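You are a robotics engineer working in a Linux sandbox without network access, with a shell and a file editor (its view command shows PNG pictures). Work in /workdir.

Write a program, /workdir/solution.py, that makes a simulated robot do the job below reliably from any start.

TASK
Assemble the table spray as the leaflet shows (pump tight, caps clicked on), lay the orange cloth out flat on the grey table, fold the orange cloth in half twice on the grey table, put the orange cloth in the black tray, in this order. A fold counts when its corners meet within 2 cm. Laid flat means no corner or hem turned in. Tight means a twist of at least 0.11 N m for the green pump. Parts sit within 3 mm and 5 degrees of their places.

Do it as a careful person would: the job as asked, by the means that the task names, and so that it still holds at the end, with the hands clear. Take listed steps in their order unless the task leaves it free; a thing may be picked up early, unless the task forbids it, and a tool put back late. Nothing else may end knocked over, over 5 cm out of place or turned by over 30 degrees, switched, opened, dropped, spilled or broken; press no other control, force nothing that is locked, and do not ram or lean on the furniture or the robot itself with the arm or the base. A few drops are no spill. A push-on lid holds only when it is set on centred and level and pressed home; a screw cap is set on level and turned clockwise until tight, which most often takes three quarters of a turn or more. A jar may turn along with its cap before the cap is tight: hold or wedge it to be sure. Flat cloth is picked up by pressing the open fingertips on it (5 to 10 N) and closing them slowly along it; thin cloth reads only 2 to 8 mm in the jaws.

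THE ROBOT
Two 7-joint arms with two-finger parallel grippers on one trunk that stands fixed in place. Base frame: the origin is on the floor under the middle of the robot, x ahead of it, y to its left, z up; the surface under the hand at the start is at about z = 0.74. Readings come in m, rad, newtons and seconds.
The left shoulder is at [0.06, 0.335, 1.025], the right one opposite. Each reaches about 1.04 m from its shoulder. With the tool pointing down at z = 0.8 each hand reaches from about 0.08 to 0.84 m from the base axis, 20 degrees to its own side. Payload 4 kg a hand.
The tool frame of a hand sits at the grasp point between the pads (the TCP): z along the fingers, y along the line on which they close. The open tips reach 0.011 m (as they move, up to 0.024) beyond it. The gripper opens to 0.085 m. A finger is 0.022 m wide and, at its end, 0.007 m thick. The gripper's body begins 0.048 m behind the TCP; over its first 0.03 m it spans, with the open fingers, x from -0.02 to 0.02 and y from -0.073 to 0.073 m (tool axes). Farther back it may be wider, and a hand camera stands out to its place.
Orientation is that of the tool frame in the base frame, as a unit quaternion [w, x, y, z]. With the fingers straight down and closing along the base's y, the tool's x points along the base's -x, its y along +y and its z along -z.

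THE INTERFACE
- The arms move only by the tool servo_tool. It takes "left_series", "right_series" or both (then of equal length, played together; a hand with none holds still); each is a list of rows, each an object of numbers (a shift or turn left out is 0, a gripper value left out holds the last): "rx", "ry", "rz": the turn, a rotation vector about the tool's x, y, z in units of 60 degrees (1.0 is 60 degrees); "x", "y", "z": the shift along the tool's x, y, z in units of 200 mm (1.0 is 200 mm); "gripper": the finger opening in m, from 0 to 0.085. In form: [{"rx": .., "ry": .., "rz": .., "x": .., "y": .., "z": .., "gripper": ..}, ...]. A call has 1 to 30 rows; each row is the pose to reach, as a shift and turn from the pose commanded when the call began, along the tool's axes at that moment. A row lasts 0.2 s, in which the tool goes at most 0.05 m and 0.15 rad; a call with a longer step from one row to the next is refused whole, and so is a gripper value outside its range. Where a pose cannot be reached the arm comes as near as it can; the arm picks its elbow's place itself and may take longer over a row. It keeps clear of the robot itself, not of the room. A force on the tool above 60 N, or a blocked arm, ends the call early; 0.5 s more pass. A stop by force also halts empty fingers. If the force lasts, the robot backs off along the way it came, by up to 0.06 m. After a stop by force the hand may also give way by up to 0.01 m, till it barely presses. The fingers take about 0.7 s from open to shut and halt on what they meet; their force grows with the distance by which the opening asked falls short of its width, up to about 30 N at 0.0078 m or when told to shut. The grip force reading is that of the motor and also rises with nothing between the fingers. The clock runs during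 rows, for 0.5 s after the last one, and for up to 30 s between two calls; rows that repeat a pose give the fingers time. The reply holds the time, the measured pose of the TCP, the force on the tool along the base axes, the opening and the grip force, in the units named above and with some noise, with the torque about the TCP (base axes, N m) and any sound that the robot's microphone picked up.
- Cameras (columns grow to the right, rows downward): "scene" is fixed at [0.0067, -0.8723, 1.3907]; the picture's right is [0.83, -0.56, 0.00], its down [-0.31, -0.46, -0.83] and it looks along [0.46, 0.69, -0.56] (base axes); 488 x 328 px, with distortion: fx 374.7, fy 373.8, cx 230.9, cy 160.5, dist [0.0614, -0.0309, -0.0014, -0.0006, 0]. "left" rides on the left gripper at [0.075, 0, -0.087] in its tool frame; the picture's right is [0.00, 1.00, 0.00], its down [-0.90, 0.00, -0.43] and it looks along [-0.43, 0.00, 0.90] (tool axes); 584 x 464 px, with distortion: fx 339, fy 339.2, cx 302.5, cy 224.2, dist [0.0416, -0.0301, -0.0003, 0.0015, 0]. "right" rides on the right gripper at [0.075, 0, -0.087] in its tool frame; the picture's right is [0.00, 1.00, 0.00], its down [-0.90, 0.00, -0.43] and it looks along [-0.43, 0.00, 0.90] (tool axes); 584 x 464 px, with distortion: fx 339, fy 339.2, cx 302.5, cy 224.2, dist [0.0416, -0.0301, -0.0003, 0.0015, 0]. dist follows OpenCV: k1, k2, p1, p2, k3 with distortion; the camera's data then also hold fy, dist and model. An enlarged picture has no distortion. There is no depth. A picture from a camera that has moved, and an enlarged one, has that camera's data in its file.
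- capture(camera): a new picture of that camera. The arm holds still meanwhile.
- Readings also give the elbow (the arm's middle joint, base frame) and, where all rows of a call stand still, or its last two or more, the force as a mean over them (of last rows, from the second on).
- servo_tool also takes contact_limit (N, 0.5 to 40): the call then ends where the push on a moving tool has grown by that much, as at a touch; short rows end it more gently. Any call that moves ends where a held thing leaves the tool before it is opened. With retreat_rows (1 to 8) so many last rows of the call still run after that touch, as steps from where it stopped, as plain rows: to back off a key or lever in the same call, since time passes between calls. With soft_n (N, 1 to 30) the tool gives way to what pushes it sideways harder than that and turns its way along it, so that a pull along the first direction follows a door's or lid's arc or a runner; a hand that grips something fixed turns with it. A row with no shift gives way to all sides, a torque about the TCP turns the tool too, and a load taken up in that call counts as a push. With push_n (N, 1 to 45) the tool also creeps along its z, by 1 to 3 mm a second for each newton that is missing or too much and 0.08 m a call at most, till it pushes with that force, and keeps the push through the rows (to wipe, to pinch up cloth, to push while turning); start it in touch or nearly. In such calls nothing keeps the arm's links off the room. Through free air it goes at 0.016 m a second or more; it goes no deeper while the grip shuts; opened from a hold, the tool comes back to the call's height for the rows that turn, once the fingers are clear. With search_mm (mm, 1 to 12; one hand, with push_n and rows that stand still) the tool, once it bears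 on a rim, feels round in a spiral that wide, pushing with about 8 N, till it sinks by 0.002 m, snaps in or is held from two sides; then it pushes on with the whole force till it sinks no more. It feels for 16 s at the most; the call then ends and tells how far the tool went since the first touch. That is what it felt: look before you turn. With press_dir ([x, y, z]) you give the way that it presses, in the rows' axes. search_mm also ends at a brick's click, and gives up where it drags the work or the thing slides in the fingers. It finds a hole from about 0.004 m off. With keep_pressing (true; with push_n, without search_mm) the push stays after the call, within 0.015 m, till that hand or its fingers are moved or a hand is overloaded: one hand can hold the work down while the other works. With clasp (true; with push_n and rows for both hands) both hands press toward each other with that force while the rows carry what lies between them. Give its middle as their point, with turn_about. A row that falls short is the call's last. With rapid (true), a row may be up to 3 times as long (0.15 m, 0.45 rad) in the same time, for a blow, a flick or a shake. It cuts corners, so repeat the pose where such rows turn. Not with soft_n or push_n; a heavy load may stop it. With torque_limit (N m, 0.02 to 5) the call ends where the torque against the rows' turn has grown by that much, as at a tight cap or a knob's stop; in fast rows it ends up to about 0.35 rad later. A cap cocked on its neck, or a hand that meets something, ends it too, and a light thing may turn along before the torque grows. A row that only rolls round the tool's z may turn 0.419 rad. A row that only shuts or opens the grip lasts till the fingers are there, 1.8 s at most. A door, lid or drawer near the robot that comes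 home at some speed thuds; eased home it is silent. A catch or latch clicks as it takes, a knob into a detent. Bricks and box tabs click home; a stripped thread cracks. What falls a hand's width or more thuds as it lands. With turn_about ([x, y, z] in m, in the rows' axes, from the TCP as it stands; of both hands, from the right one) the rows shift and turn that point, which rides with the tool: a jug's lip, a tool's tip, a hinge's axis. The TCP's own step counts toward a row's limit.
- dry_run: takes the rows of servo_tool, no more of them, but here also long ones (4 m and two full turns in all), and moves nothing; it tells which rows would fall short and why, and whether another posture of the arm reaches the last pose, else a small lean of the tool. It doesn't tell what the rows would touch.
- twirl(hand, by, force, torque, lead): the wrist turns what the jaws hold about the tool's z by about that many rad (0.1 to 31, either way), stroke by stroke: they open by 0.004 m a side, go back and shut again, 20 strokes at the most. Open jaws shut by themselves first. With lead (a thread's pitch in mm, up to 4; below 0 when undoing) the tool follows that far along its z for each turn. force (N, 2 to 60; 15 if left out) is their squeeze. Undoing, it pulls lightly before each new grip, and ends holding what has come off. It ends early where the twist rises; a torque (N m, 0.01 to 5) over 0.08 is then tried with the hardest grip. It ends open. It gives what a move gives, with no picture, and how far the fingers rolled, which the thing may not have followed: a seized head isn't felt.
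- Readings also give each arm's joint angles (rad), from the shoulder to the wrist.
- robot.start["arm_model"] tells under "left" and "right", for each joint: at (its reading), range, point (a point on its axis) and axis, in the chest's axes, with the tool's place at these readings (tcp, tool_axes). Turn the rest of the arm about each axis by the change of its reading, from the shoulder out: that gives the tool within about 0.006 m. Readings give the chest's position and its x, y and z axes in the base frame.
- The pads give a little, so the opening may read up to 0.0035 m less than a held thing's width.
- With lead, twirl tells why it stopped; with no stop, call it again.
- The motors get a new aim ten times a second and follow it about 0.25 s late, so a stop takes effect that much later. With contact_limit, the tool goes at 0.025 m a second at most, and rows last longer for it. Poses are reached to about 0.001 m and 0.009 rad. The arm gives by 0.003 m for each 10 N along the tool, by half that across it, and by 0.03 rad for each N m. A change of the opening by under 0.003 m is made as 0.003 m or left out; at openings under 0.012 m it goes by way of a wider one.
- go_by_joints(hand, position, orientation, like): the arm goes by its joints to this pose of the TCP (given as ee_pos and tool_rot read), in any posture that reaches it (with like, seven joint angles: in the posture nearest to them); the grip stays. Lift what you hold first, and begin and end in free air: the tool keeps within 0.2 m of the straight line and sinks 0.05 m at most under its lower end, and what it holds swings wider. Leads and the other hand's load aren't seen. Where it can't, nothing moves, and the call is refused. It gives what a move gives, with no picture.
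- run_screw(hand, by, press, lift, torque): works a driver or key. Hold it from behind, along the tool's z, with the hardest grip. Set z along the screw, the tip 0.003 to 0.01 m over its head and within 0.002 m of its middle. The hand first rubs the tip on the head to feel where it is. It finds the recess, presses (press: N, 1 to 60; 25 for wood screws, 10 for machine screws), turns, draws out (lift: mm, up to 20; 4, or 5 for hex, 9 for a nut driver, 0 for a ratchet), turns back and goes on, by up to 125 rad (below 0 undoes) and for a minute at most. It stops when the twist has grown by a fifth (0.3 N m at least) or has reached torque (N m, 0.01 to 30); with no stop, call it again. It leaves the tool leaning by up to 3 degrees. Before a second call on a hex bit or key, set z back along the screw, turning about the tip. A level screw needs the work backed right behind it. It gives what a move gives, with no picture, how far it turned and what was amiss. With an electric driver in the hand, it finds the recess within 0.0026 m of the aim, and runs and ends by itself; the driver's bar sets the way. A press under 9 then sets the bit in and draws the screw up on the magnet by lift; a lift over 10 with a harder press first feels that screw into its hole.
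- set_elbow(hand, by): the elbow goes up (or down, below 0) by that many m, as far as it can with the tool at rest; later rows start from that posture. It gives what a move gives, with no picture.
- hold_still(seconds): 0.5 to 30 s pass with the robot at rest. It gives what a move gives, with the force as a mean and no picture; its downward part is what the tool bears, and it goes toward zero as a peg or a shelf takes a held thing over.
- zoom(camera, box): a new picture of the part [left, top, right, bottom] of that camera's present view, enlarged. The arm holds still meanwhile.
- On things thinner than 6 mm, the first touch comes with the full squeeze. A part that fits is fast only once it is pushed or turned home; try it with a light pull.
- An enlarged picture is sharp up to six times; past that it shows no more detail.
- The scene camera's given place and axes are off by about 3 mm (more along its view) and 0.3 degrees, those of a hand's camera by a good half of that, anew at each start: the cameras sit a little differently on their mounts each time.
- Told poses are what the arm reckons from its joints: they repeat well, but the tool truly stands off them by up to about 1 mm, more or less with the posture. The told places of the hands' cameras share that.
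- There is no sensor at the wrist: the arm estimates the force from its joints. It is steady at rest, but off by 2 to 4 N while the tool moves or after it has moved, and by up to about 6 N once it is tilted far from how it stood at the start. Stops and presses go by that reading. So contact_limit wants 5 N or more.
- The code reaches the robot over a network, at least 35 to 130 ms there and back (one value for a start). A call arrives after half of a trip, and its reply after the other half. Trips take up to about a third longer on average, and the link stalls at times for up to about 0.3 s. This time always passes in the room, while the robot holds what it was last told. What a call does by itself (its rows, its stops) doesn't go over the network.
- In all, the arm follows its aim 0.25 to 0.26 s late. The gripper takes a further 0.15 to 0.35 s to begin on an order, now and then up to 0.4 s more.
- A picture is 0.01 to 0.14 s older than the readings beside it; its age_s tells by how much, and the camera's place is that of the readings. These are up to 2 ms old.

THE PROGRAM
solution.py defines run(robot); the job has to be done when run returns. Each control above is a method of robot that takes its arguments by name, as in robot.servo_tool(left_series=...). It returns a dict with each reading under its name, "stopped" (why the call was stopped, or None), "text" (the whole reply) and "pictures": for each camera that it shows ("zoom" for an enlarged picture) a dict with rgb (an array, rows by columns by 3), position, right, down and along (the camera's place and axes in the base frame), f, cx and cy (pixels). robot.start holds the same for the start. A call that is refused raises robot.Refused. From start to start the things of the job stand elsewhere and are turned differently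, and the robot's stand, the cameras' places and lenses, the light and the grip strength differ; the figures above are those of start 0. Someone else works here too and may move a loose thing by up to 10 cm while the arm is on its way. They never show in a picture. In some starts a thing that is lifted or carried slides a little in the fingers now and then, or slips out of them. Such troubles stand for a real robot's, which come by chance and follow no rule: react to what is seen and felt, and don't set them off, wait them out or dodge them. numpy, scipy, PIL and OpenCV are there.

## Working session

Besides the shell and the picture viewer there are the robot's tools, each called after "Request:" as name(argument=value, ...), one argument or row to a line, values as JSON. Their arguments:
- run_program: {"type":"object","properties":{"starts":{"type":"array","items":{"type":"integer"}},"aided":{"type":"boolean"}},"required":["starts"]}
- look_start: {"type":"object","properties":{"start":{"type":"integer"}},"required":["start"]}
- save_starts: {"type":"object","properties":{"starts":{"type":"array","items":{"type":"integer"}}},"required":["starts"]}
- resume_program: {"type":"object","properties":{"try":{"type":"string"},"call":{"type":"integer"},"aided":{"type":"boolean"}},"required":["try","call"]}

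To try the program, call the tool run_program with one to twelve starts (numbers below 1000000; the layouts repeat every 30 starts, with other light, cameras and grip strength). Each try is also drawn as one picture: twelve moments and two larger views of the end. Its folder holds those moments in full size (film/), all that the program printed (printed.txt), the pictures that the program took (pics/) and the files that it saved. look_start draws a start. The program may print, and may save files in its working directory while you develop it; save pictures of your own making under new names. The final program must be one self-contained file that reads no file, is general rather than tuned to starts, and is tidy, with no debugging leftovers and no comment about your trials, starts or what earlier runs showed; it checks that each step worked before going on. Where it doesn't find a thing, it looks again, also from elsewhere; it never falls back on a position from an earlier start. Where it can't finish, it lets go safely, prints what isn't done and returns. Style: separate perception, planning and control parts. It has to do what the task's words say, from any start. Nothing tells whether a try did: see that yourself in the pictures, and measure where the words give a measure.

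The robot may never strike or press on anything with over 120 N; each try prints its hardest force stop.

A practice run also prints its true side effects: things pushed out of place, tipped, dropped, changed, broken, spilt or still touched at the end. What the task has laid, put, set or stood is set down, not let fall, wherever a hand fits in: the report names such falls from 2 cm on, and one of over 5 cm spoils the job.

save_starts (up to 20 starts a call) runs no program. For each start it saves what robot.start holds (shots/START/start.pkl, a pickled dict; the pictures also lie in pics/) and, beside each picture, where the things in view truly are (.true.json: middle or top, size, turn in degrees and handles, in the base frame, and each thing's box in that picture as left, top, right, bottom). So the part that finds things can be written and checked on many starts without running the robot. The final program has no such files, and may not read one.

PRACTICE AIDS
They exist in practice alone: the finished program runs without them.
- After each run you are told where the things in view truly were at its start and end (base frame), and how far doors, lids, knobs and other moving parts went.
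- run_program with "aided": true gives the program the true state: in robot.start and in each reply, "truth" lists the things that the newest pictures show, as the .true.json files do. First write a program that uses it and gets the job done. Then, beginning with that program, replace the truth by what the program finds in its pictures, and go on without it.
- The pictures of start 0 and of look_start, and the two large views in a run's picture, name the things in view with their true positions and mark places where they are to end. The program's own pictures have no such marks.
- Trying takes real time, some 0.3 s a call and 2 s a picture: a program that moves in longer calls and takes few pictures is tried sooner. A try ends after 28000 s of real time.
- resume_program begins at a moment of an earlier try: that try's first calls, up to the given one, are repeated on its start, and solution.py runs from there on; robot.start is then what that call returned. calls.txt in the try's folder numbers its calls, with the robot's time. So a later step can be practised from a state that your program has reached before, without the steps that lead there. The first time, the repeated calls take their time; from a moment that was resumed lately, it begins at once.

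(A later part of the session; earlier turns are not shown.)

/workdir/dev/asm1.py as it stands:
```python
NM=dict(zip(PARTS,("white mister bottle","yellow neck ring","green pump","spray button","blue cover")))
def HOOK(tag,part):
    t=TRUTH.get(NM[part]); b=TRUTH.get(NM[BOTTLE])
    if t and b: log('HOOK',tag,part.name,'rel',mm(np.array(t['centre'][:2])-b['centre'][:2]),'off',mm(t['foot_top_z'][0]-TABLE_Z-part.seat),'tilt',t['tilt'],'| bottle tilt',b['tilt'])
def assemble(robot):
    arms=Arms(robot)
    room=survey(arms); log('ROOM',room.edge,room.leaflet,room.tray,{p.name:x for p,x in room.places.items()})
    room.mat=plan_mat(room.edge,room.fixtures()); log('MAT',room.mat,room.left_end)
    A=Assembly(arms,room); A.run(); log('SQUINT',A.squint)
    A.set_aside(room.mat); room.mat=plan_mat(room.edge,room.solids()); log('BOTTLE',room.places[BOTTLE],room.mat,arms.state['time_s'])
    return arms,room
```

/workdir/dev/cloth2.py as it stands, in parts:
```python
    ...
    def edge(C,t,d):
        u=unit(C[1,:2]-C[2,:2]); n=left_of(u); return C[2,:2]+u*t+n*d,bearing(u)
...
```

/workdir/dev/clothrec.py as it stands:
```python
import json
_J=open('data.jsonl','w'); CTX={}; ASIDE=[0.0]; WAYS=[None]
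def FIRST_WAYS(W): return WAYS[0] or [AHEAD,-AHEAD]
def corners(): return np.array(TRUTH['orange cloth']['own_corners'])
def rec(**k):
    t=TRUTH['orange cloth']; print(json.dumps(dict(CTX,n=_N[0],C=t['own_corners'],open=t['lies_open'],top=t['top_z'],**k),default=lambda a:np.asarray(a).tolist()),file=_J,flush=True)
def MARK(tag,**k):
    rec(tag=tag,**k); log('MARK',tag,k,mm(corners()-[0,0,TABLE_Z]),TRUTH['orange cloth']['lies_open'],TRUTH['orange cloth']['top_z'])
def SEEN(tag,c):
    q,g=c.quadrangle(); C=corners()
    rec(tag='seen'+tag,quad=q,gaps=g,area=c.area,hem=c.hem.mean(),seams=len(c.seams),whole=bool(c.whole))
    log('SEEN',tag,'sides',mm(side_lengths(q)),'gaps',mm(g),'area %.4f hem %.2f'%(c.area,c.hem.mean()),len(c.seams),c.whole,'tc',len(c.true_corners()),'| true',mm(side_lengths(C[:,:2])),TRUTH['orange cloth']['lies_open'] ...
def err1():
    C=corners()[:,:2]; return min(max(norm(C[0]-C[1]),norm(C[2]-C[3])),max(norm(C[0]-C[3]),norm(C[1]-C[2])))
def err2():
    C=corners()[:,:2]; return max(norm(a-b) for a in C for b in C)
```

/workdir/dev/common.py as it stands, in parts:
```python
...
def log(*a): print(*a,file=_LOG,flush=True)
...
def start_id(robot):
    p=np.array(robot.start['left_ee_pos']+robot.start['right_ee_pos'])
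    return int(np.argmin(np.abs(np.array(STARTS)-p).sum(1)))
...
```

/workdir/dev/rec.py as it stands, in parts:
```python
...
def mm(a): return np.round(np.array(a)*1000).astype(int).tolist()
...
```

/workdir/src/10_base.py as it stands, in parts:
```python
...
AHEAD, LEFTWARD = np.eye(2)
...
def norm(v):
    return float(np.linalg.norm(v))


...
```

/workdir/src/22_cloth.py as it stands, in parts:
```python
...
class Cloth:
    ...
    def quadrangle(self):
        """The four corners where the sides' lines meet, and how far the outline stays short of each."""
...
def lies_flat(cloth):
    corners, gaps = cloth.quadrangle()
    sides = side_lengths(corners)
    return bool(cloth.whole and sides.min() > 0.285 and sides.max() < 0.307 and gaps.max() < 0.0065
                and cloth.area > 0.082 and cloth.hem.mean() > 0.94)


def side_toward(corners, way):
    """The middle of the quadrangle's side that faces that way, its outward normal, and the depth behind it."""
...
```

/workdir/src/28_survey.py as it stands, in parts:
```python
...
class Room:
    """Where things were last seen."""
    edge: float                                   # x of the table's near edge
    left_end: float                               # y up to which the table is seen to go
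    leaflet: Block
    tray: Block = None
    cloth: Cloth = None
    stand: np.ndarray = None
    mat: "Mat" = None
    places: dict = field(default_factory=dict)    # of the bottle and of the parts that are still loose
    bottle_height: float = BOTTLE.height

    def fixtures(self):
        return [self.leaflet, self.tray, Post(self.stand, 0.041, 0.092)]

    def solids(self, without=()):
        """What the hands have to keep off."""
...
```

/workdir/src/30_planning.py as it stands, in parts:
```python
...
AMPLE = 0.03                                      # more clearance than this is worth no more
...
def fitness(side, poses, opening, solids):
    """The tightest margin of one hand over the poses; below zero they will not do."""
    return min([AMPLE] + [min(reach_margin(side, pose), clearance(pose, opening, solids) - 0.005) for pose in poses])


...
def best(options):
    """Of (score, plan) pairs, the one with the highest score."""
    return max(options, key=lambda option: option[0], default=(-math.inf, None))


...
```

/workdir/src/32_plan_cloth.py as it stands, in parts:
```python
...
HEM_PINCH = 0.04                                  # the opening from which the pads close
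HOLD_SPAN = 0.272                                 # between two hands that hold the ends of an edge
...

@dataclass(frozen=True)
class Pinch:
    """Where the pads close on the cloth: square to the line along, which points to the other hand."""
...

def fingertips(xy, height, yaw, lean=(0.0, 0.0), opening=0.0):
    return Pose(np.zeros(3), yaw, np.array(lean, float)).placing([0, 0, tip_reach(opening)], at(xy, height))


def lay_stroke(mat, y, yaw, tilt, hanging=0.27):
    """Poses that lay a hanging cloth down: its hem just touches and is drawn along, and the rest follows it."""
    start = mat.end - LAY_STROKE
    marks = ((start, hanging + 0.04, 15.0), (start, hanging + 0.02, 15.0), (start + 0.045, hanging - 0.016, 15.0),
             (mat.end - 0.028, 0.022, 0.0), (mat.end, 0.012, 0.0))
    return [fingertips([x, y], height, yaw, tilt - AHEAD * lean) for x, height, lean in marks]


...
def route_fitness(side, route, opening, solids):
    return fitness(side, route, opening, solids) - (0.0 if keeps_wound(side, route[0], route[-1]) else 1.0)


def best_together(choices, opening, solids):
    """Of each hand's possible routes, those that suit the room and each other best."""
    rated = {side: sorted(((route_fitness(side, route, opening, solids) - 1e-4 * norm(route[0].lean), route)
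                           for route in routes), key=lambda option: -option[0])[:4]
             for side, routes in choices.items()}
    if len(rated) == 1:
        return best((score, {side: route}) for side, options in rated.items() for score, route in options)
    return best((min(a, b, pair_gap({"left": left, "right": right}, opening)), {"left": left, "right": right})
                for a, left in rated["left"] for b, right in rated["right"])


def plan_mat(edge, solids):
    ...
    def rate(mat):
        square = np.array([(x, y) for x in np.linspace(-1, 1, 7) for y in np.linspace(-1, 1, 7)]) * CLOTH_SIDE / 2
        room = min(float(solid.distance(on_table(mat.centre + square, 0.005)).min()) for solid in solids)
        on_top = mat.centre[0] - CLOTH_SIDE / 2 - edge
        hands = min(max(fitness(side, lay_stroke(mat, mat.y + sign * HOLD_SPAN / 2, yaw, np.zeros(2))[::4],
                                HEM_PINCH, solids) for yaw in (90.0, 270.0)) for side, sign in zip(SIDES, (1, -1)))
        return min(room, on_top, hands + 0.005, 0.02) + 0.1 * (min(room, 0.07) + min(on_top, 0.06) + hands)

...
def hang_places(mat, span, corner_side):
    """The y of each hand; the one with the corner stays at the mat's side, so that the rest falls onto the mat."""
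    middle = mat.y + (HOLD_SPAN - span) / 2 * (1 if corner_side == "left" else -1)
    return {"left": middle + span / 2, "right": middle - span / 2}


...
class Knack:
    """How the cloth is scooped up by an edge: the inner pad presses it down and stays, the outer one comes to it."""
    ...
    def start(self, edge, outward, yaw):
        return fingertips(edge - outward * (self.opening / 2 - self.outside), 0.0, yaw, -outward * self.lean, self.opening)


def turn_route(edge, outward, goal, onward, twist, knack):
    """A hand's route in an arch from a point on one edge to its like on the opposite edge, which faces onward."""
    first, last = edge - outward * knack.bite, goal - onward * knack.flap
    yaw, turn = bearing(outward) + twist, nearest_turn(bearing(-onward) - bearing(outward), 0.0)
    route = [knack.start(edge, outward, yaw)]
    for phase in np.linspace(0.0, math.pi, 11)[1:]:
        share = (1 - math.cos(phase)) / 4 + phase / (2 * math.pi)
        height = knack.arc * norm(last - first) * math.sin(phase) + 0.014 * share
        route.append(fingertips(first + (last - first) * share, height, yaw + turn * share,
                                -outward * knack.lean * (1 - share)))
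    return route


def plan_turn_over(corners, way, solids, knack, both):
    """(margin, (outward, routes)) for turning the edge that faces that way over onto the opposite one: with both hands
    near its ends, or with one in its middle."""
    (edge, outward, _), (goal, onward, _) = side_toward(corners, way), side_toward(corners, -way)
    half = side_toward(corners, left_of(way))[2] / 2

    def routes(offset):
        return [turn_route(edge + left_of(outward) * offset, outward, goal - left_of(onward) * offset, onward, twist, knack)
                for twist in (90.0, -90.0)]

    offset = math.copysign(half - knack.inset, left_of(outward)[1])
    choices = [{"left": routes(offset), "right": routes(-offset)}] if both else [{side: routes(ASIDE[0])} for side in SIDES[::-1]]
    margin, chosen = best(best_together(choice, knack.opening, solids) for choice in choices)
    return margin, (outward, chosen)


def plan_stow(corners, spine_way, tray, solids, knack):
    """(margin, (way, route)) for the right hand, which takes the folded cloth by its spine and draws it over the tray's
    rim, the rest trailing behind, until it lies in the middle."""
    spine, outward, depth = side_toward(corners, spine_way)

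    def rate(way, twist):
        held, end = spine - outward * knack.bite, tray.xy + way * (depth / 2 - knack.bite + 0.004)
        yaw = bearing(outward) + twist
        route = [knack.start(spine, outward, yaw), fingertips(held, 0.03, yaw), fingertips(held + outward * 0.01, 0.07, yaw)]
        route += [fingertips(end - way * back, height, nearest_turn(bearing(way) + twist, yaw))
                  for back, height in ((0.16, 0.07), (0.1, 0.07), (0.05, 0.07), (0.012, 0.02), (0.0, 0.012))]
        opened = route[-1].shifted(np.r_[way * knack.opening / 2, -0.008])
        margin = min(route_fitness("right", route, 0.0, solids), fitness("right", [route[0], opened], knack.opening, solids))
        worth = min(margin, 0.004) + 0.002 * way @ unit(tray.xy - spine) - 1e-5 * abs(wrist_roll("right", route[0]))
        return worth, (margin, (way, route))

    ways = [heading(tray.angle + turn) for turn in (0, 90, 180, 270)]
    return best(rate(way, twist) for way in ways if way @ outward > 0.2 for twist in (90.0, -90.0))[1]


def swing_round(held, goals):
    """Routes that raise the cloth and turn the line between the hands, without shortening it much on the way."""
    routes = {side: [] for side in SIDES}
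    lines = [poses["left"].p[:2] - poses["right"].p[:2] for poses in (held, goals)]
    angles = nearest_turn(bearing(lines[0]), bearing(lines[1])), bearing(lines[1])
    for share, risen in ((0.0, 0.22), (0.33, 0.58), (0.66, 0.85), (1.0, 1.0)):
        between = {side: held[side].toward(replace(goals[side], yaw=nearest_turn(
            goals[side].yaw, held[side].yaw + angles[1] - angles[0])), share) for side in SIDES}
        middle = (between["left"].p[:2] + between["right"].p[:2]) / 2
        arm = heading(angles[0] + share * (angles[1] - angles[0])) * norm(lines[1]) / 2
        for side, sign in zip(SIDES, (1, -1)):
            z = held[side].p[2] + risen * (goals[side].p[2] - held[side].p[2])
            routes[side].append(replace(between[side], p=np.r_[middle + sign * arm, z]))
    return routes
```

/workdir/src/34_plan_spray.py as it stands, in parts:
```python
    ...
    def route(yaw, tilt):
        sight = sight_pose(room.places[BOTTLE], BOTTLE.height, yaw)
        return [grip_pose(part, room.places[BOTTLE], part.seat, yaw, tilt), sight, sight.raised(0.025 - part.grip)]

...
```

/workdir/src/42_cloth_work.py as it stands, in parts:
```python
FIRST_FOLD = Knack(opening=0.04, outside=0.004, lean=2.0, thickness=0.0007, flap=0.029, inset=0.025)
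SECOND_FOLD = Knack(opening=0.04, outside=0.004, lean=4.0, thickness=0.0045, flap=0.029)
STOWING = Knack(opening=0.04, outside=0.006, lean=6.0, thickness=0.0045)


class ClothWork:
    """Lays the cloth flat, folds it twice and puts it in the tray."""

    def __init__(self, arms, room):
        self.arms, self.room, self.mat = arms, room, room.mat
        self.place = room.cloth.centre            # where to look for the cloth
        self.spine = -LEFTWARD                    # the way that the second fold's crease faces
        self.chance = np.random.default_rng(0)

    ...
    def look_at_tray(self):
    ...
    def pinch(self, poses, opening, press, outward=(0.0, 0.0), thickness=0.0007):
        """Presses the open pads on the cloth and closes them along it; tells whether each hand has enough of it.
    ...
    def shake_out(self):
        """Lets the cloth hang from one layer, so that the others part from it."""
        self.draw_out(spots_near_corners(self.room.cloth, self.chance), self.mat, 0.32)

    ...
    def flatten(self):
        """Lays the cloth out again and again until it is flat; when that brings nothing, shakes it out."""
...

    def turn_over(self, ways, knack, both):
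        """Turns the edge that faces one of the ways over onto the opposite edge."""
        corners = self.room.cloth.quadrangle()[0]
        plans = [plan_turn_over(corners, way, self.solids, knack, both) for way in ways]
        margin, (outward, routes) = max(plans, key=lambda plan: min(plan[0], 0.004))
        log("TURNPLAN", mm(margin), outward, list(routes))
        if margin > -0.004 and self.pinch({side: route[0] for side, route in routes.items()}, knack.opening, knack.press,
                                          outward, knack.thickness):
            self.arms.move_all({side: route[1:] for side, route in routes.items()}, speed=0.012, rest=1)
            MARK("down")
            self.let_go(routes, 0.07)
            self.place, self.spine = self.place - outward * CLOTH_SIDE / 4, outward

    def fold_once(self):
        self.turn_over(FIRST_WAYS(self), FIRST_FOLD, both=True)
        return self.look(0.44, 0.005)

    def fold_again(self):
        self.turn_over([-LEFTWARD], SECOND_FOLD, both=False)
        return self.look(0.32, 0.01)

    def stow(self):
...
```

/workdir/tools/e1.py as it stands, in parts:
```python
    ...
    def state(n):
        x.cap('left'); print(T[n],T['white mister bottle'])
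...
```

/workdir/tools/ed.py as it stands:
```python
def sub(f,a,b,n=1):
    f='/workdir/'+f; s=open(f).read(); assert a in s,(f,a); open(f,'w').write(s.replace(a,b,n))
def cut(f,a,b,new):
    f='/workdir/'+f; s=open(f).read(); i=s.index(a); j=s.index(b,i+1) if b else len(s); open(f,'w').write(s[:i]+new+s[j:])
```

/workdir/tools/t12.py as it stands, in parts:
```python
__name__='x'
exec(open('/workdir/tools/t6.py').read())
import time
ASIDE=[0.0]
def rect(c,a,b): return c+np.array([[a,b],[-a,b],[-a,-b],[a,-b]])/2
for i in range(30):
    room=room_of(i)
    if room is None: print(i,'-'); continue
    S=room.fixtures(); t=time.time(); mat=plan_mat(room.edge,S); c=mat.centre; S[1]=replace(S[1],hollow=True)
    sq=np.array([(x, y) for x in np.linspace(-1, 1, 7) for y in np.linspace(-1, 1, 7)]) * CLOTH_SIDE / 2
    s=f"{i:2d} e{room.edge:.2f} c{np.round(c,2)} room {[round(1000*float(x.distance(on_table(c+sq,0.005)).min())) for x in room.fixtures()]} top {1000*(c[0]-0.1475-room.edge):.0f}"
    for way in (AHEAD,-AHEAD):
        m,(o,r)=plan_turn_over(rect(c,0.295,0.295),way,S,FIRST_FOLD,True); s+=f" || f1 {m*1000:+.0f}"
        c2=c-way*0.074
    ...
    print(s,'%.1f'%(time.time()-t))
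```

```bash
cd /workdir && python3 - <<'E'
exec(open('/workdir/tools/ed.py').read())
s=open('/workdir/src/32_plan_cloth.py').read(); i=s.index('@dataclass(frozen=True)\nclass Mat'); j=s.index('def fingertips'); m=s[i:j]
open('/workdir/src/32_plan_cloth.py','w').write(s[:i]+s[j:])
sub('src/28_survey.py','@dataclass\nclass Room',m+'@dataclass\nclass Room')
sub('src/28_survey.py','mat: "Mat"','mat: Mat')
E
python3 tools/t12.py
```

```text
 0 e0.18 c[ 0.41 -0.12] room [92, 55, 56] top 82 || f1 +2 f2 +14 r st +4 -102 to -75/0.25 || f1 -24 f2 +30 r st +4 -102 to -109/0.26 1.2
 1 e0.28 c[0.49 0.02] room [107, 43, 38] top 62 || f1 +13 f2 +30 r st +4 -68 to -68/0.26 || f1 +30 f2 +10 r st +4 -68 to -102/0.25 1.2
 2 e0.23 c[ 0.44 -0.01] room [52, 54, 57] top 62 || f1 +30 f2 +15 r st +4 -109 to -62/0.29 || f1 +30 f2 +22 r st +4 -109 to -92/0.26 1.2
 3 e0.18 c[0.39 0.02] room [91, 78, 77] top 67 || f1 +30 f2 +23 r st +4 -127 to -71/0.33 || f1 +24 f2 +30 r st +4 -127 to -98/0.31 1.3
 4 e0.28 c[0.47 0.06] room [56, 181, 30] top 47 || f1 +30 f2 +30 r st +4 -106 to -73/0.39 || f1 +30 f2 +30 l st +4 -106 to -95/0.38 1.2
 5 e0.18 c[0.38 0.11] room [62, 97, 130] top 52 || f1 -19 f2 +30 r st +4 -110 to -60/0.35 || f1 -43 f2 +30 r st +4 -110 to -85/0.30 1.2
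 6 e0.18 c[0.41 0.05] room [72, 29, 30] top 82 || f1 +30 f2 -3 r st +4 -106 to -72/0.23 || f1 +15 f2 +20 r st +4 -106 to -109/0.24 1.2
 7 e0.23 c[0.42 0.09] room [29, 38, 137] top 47 || f1 +15 f2 -3 r st +4 -103 to -69/0.24 || f1 +2 f2 +17 r st +4 -103 to -105/0.24 1.2
 8 e0.33 c[ 0.52 -0.13] room [56, 63, 136] top 47 || f1 +23 f2 +30 r st +4 -104 to -53/0.32 || f1 +30 f2 +19 r st +4 -104 to -81/0.26 1.2
 9 e0.18 c[0.38 0.09] room [39, 63, 54] top 52 || f1 -11 f2 +18 r st +4 -36 to -82/0.32 || f1 -35 f2 +21 r st +4 -126 to -80/0.30 1.2
10 e0.23 c[0.44 0.  ] room [92, 80, 98] top 62 || f1 +30 f2 +30 r st +4 -35 to -75/0.35 || f1 +30 f2 +21 r st +4 -125 to -72/0.32 1.2
11 e0.23 c[0.44 0.12] room [49, 80, 76] top 62 || f1 +29 f2 +30 r st +4 -78 to -90/0.27 || f1 +3 f2 +30 l st +4 -78 to -119/0.31 1.2
12 e0.33 c[0.52 0.17] room [46, 162, 57] top 47 || f1 +8 f2 +30 l st +4 -85 to -76/0.35 || f1 +27 f2 +30 l st -35 -85 to -101/0.34 1.2
13 e0.18 c[0.38 0.08] room [69, 82, 79] top 52 || f1 -3 f2 +30 r st +4 -98 to -80/0.27 || f1 -27 f2 +30 r st +4 -98 to -112/0.28 1.2
14 e0.28 c[0.46 0.05] room [19, 89, 52] top 32 || f1 +6 f2 +30 r st +4 -92 to -72/0.27 || f1 +21 f2 +30 r st +4 -92 to -104/0.27 1.2
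15 e0.23 c[0.44 0.08] room [99, 77, 100] top 62 || f1 +30 f2 +30 r st +4 -58 to -70/0.32 || f1 +22 f2 +30 l st +4 -58 to -97/0.30 1.2
16 e0.23 c[0.44 0.14] room [50, 123, 62] top 62 || f1 +24 f2 +30 r st +4 -83 to -76/0.31 || f1 -2 f2 +25 l st +4 -83 to -104/0.31 1.2
17 e0.33 c[0.58 0.  ] room [27, 19, 30] top 107 || f1 +11 f2 +14 r st +4 -75 to -68/0.23 || f1 +23 f2 -29 r st +4 -75 to -107/0.22 1.2
18 e0.23 c[ 0.44 -0.09] room [59, 70, 69] top 62 || f1 +30 f2 +30 r st +4 -99 to -58/0.30 || f1 +15 f2 +24 r st +4 -99 to -88/0.25 1.1
19 -
20 e0.28 c[ 0.49 -0.03] room [80, 27, 38] top 62 || f1 +9 f2 -3 r st +4 -91 to -88/0.19 || f1 +26 f2 +8 r st +4 -91 to -126/0.24 1.1
21 e0.33 c[0.54 0.08] room [43, 43, 62] top 62 || f1 +23 f2 -3 r st +4 -102 to -63/0.26 || f1 +30 f2 +14 l st +4 -102 to -98/0.23 1.2
22 e0.28 c[0.49 0.11] room [78, 73, 77] top 62 || f1 +30 f2 +18 r st +4 -97 to -74/0.26 || f1 +30 f2 +30 l st +4 -97 to -107/0.26 1.1
23 e0.18 c[0.38 0.08] room [29, 36, 97] top 52 || f1 -3 f2 -2 r st +4 -103 to -77/0.23 || f1 -27 f2 +20 r st +4 -103 to -114/0.24 1.1
24 e0.23 c[0.44 0.09] room [66, 156, 68] top 62 || f1 +30 f2 +30 r st +4 -112 to -67/0.39 || f1 +15 f2 +23 l st +4 -112 to -89/0.36 1.2
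25 e0.38 c[ 0.59 -0.01] room [43, 41, 61] top 62 || f1 +13 f2 -3 r st +4 -97 to -62/0.25 || f1 +30 f2 -24 r st +4 -97 to -98/0.22 1.2
26 e0.28 c[ 0.47 -0.1 ] room [56, 63, 84] top 47 || f1 +30 f2 +30 r st +4 -73 to -88/0.26 || f1 +30 f2 +19 r st +4 -73 to -118/0.29 1.2
27 e0.18 c[ 0.38 -0.06] room [68, 72, 77] top 52 || f1 +5 f2 +15 r st +4 -94 to -70/0.26 || f1 -17 f2 +26 r st +4 -94 to -103/0.25 1.2
28 e0.38 c[ 0.59 -0.03] room [43, 44, 48] top 62 || f1 +8 f2 +30 r st +4 -69 to -63/0.28 || f1 +30 f2 -15 r st +4 -69 to -95/0.25 1.2
29 e0.28 c[ 0.55 -0.03] room [43, 36, 44] top 122 || f1 +23 f2 +1 r st +4 -69 to -103/0.24 || f1 +30 f2 +17 r st +4 -159 to -101/0.30 1.2
```

```bash
cd /workdir && python3 - <<'E'
exec(open('/workdir/tools/ed.py').read())
f='src/32_plan_cloth.py'
cut(f,'def best_together(','    if len(rated) == 1:','''def best_together(choices, opening, solids, enough=AMPLE):
    """Of each hand's possible routes, those that suit the room and each other best, with no more lean than helps."""
    def rate(side, route):
        return min(route_fitness(side, route, opening, solids), enough) - 1e-4 * norm([route[0].lean, route[-1].lean])

    rated = {side: sorted(((rate(side, route), route) for route in routes), key=lambda option: -option[0])[:4]
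             for side, routes in choices.items()}
''')
cut(f,'        hands = min(max(fitness','        return min(room, on_top','''        hands = min(max(fitness(side, [*lay_stroke(mat, y, yaw, np.zeros(2))[::4],
                                       fingertips([mat.end - 0.23, y], 0.01, yaw, -AHEAD * 6)], HEM_PINCH, solids)
                        for yaw in (90.0, 270.0)) for side, y in hang_places(mat, HOLD_SPAN, "left").items())
''')
sub(f,'def turn_route(edge, outward, goal, onward, twist, knack):','''FIRST_FOLD = Knack(opening=0.04, outside=0.004, lean=2.0, thickness=0.0007, flap=0.029, inset=0.025)
SECOND_FOLD = Knack(opening=0.04, outside=0.004, lean=4.0, thickness=0.0045, flap=0.029)
STOWING = Knack(opening=0.04, outside=0.006, lean=6.0, thickness=0.0045)


def turn_route(edge, outward, goal, onward, twist, lean, knack):''')
sub(f,'-outward * knack.lean * (1 - share)))','-outward * (knack.lean + (lean - knack.lean) * share)))')
sub(f,'''onward, twist, knack)
                for twist in (90.0, -90.0)]''','''onward, twist,
                           lean, knack) for twist in (90.0, -90.0) for lean in (0.0, 6.0, 12.0)]''')
sub(f,'best_together(choice, knack.opening, solids) for','best_together(choice, knack.opening, solids, 0.005) for')
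sub(f,'def swing_round(','''def halved(corners, way):
    """The quadrangle that is left once the edge that faces that way is turned over."""
    _, outward, depth = side_toward(corners, way)
    return corners - np.outer((corners - corners.mean(axis=0)) @ outward > 0, outward * depth / 2)


def plan_first_edge(corners, tray, solids):
    """Whether the far or the near edge is turned over first: whichever leaves room for all that follows."""
    def rate(way):
        strip = halved(corners, way)
        return min(0.002 + 1e-4 * way[0], plan_turn_over(corners, way, solids, FIRST_FOLD, True)[0],
                   plan_turn_over(strip, -LEFTWARD, solids, SECOND_FOLD, False)[0] + 0.004,
                   plan_stow(halved(strip, -LEFTWARD), -LEFTWARD, tray, solids, STOWING)[0])

    return max((AHEAD, -AHEAD), key=rate)


def swing_round(''')
sub(f,'''    return best(rate(way, twist) for way in ways if way @ outward > 0.2 for twist in (90.0, -90.0))[1]''','''    return best(rate(way, twist) for way in sorted(ways, key=lambda way: -way @ outward)[:2] for twist in (90.0, -90.0))[1]''')
f='src/42_cloth_work.py'
cut(f,'FIRST_FOLD =','class ClothWork','')
cut(f,'    def turn_over(','        log("TURNPLAN"','''    def turn_over(self, way, knack, both):
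        """Turns the edge that faces that way over onto the opposite edge."""
        margin, (outward, routes) = plan_turn_over(self.room.cloth.quadrangle()[0], way, self.solids, knack, both)
''')
sub(f,'''        if margin > -0.004 and self.pinch({side''','''        if margin > -0.007 and self.pinch({side''')
sub(f,'self.turn_over(FIRST_WAYS(self), FIRST_FOLD, both=True)','self.turn_over(plan_first_edge(self.room.cloth.quadrangle()[0], self.room.tray, self.solids), FIRST_FOLD, both=True)')
sub(f,'self.turn_over([-LEFTWARD],','self.turn_over(-LEFTWARD,')
sub('dev/clothrec.py','; WAYS=[None]\ndef FIRST_WAYS(W): return WAYS[0] or [AHEAD,-AHEAD]','')
sub('tools/t12.py','''    for way in (AHEAD,-AHEAD):''','''    for way in (plan_first_edge(rect(c,0.295,0.295),room.tray,S),):''')
sub('tools/t12.py','''f" || f1 {m*1000:+.0f}"''','''f" || {way[0]} f1 {m*1000:+.0f} {[round(norm(x[-1].lean)) for x in r.values()]}"''')
E
python3 tools/t12.py
cat > dev/cyc2.py <<'E'
import traceback
LIMIT=1150
F1,F2=FIRST_FOLD,SECOND_FOLD
def pick(rng,base,**opts): return replace(base,**{k:float(rng.choice(v)) for k,v in opts.items()})
def cycles(arms,room,rng):
    global FIRST_FOLD,SECOND_FOLD
    W=ClothWork(arms,room); W.look_at_tray(); log('TRAY',room.tray)
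    for k in range(9):
        if k:
            if arms.state['time_s']>LIMIT: return
            CTX.update(stage='undo'); W.shake_out()
        CTX.clear(); CTX.update(cycle=k,stage='lay'); W.flatten(); ASIDE[0]=0.0
        FIRST_FOLD=pick(rng,F1,inset=[0.018,0.035],arc=[0.28,0.38])
        CTX.update(stage='f1',knack=FIRST_FOLD.__dict__)
        for _ in range(2):
            cloth=W.fold_once(); CTX['way']=W.spine; SEEN('f1',cloth); log('ERR1',mm(err1()),FIRST_FOLD)
            if not lies_flat(cloth): break
        if err1()>0.022: continue
        SECOND_FOLD=pick(rng,F2,opening=[0.04,0.044],arc=[0.3,0.4]); SECOND_FOLD=replace(SECOND_FOLD,flap=SECOND_FOLD.opening-0.011)
        a=float(rng.choice([0,0.015,0.03])); ASIDE[0]=-a*np.sign(W.spine[0])
        CTX.update(stage='f2',knack=dict(SECOND_FOLD.__dict__,aside=a),way1=W.spine)
        for _ in range(2):
            cloth=W.fold_again(); CTX['way']=W.spine; SEEN('f2',cloth); log('ERR2',mm(err2()),a,SECOND_FOLD)
            if cloth.area<0.04: break
        if err2()>0.03: continue
        CTX.update(stage='st',way0=W.spine)
        for _ in range(2):
            cloth=W.stow(); CTX['way']=W.spine; SEEN('st',cloth); log('ERRS',mm(err2()),mm(cloth.centre-room.tray.xy),arms.state['time_s'])
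            if norm(cloth.centre-room.tray.xy)<0.05: break
def run(robot):
    try:
        arms,room=assemble(robot)
        cycles(arms,room,np.random.default_rng(int(abs(robot.start['left_ee_pos'][0]*1e4)+room.cloth.area*1e7)))
    except Exception: log('FAILED',traceback.format_exc())
E
tools/build.sh dev/rec.py dev/clothrec.py dev/asm1.py dev/cyc2.py
```

```text
 0 e0.18 c[ 0.42 -0.12] room [79, 54, 54] top 97 || 1.0 f1 +5 [0, 0] f2 +5 r st +4 -102 to -79/0.25 2.0
 1 e0.28 c[0.49 0.02] room [107, 43, 38] top 62 || 1.0 f1 +5 [0, 0] f2 +5 r st +4 -68 to -68/0.26 1.9
 2 e0.23 c[ 0.44 -0.01] room [52, 54, 57] top 62 || 1.0 f1 +5 [0, 0] f2 +5 r st +4 -109 to -62/0.29 1.9
 3 e0.18 c[0.39 0.02] room [91, 78, 77] top 67 || 1.0 f1 +5 [0, 0] f2 +5 r st +4 -127 to -71/0.33 1.9
 4 e0.28 c[0.47 0.06] room [56, 181, 30] top 47 || 1.0 f1 +5 [0, 0] f2 +5 r st +4 -106 to -73/0.39 1.9
 5 e0.18 c[0.39 0.06] room [49, 55, 175] top 67 || 1.0 f1 +5 [0, 0] f2 +5 r st +4 -110 to -58/0.30 1.9
 6 e0.18 c[0.41 0.05] room [72, 29, 30] top 82 || -1.0 f1 +5 [0, 0] f2 +5 r st +4 -106 to -109/0.24 1.9
 7 e0.23 c[0.42 0.09] room [29, 38, 137] top 47 || -1.0 f1 +2 [0, 0] f2 +5 r st +4 -103 to -105/0.24 1.9
 8 e0.33 c[ 0.52 -0.13] room [56, 63, 136] top 47 || 1.0 f1 +5 [0, 0] f2 +5 r st +4 -104 to -53/0.32 1.9
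 9 e0.18 c[0.39 0.06] room [26, 38, 83] top 67 || 1.0 f1 +5 [0, 0] f2 +5 r st +4 -36 to -84/0.29 1.9
10 e0.23 c[0.44 0.  ] room [92, 80, 98] top 62 || 1.0 f1 +5 [0, 0] f2 +5 r st +4 -35 to -75/0.35 1.8
11 e0.23 c[0.44 0.12] room [49, 80, 76] top 62 || 1.0 f1 +5 [0, 0] f2 +5 r st +4 -78 to -90/0.27 1.8
12 e0.33 c[0.52 0.17] room [46, 162, 57] top 47 || 1.0 f1 +5 [0, 0] f2 +5 l st +4 -85 to -76/0.35 1.8
13 e0.18 c[0.39 0.06] room [57, 67, 93] top 67 || 1.0 f1 +5 [0, 0] f2 +5 r st +4 -98 to -83/0.25 1.8
14 e0.28 c[0.46 0.05] room [19, 89, 52] top 32 || 1.0 f1 +5 [0, 0] f2 +5 r st +4 -92 to -72/0.27 1.8
15 e0.23 c[0.44 0.08] room [99, 77, 100] top 62 || 1.0 f1 +5 [0, 0] f2 +5 r st +4 -58 to -70/0.32 1.9
16 e0.23 c[0.44 0.14] room [50, 123, 62] top 62 || 1.0 f1 +5 [0, 0] f2 +5 r st +4 -83 to -76/0.31 1.8
17 e0.33 c[0.58 0.  ] room [27, 19, 30] top 107 || 1.0 f1 +5 [0, 0] f2 +5 r st +4 -75 to -68/0.23 1.8
18 e0.23 c[ 0.44 -0.09] room [59, 70, 69] top 62 || 1.0 f1 +5 [0, 0] f2 +5 r st +4 -99 to -58/0.30 1.8
19 -
20 e0.28 c[ 0.53 -0.03] room [41, 28, 39] top 107 || -1.0 f1 +5 [0, 0] f2 +5 r st +4 -91 to -134/0.27 1.8
21 e0.33 c[0.54 0.08] room [43, 43, 62] top 62 || -1.0 f1 +5 [0, 0] f2 +5 l st +4 -102 to -98/0.23 1.8
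22 e0.28 c[0.49 0.11] room [78, 73, 77] top 62 || 1.0 f1 +5 [0, 0] f2 +5 r st +4 -97 to -74/0.26 1.8
23 e0.18 c[0.38 0.08] room [29, 36, 97] top 52 || 1.0 f1 +4 [6, 0] f2 -2 r st +4 -103 to -77/0.23 1.8
24 e0.23 c[0.44 0.09] room [66, 156, 68] top 62 || 1.0 f1 +5 [0, 0] f2 +5 r st +4 -112 to -67/0.39 1.8
25 e0.38 c[ 0.59 -0.01] room [43, 41, 61] top 62 || -1.0 f1 +5 [0, 0] f2 +4 r st +4 -97 to -98/0.22 1.9
26 e0.28 c[ 0.47 -0.1 ] room [56, 63, 84] top 47 || 1.0 f1 +5 [0, 0] f2 +5 r st +4 -73 to -88/0.26 1.9
27 e0.18 c[ 0.39 -0.07] room [58, 58, 92] top 67 || 1.0 f1 +5 [0, 0] f2 +5 r st +4 -94 to -72/0.24 1.9
28 e0.38 c[ 0.59 -0.03] room [43, 44, 48] top 62 || 1.0 f1 +5 [0, 0] f2 +5 r st +4 -69 to -63/0.28 1.8
29 e0.28 c[ 0.5  -0.03] room [82, 35, 45] top 77 || 1.0 f1 +5 [0, 0] f2 +5 r st +4 -69 to -92/0.23 1.8
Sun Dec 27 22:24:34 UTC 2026
```

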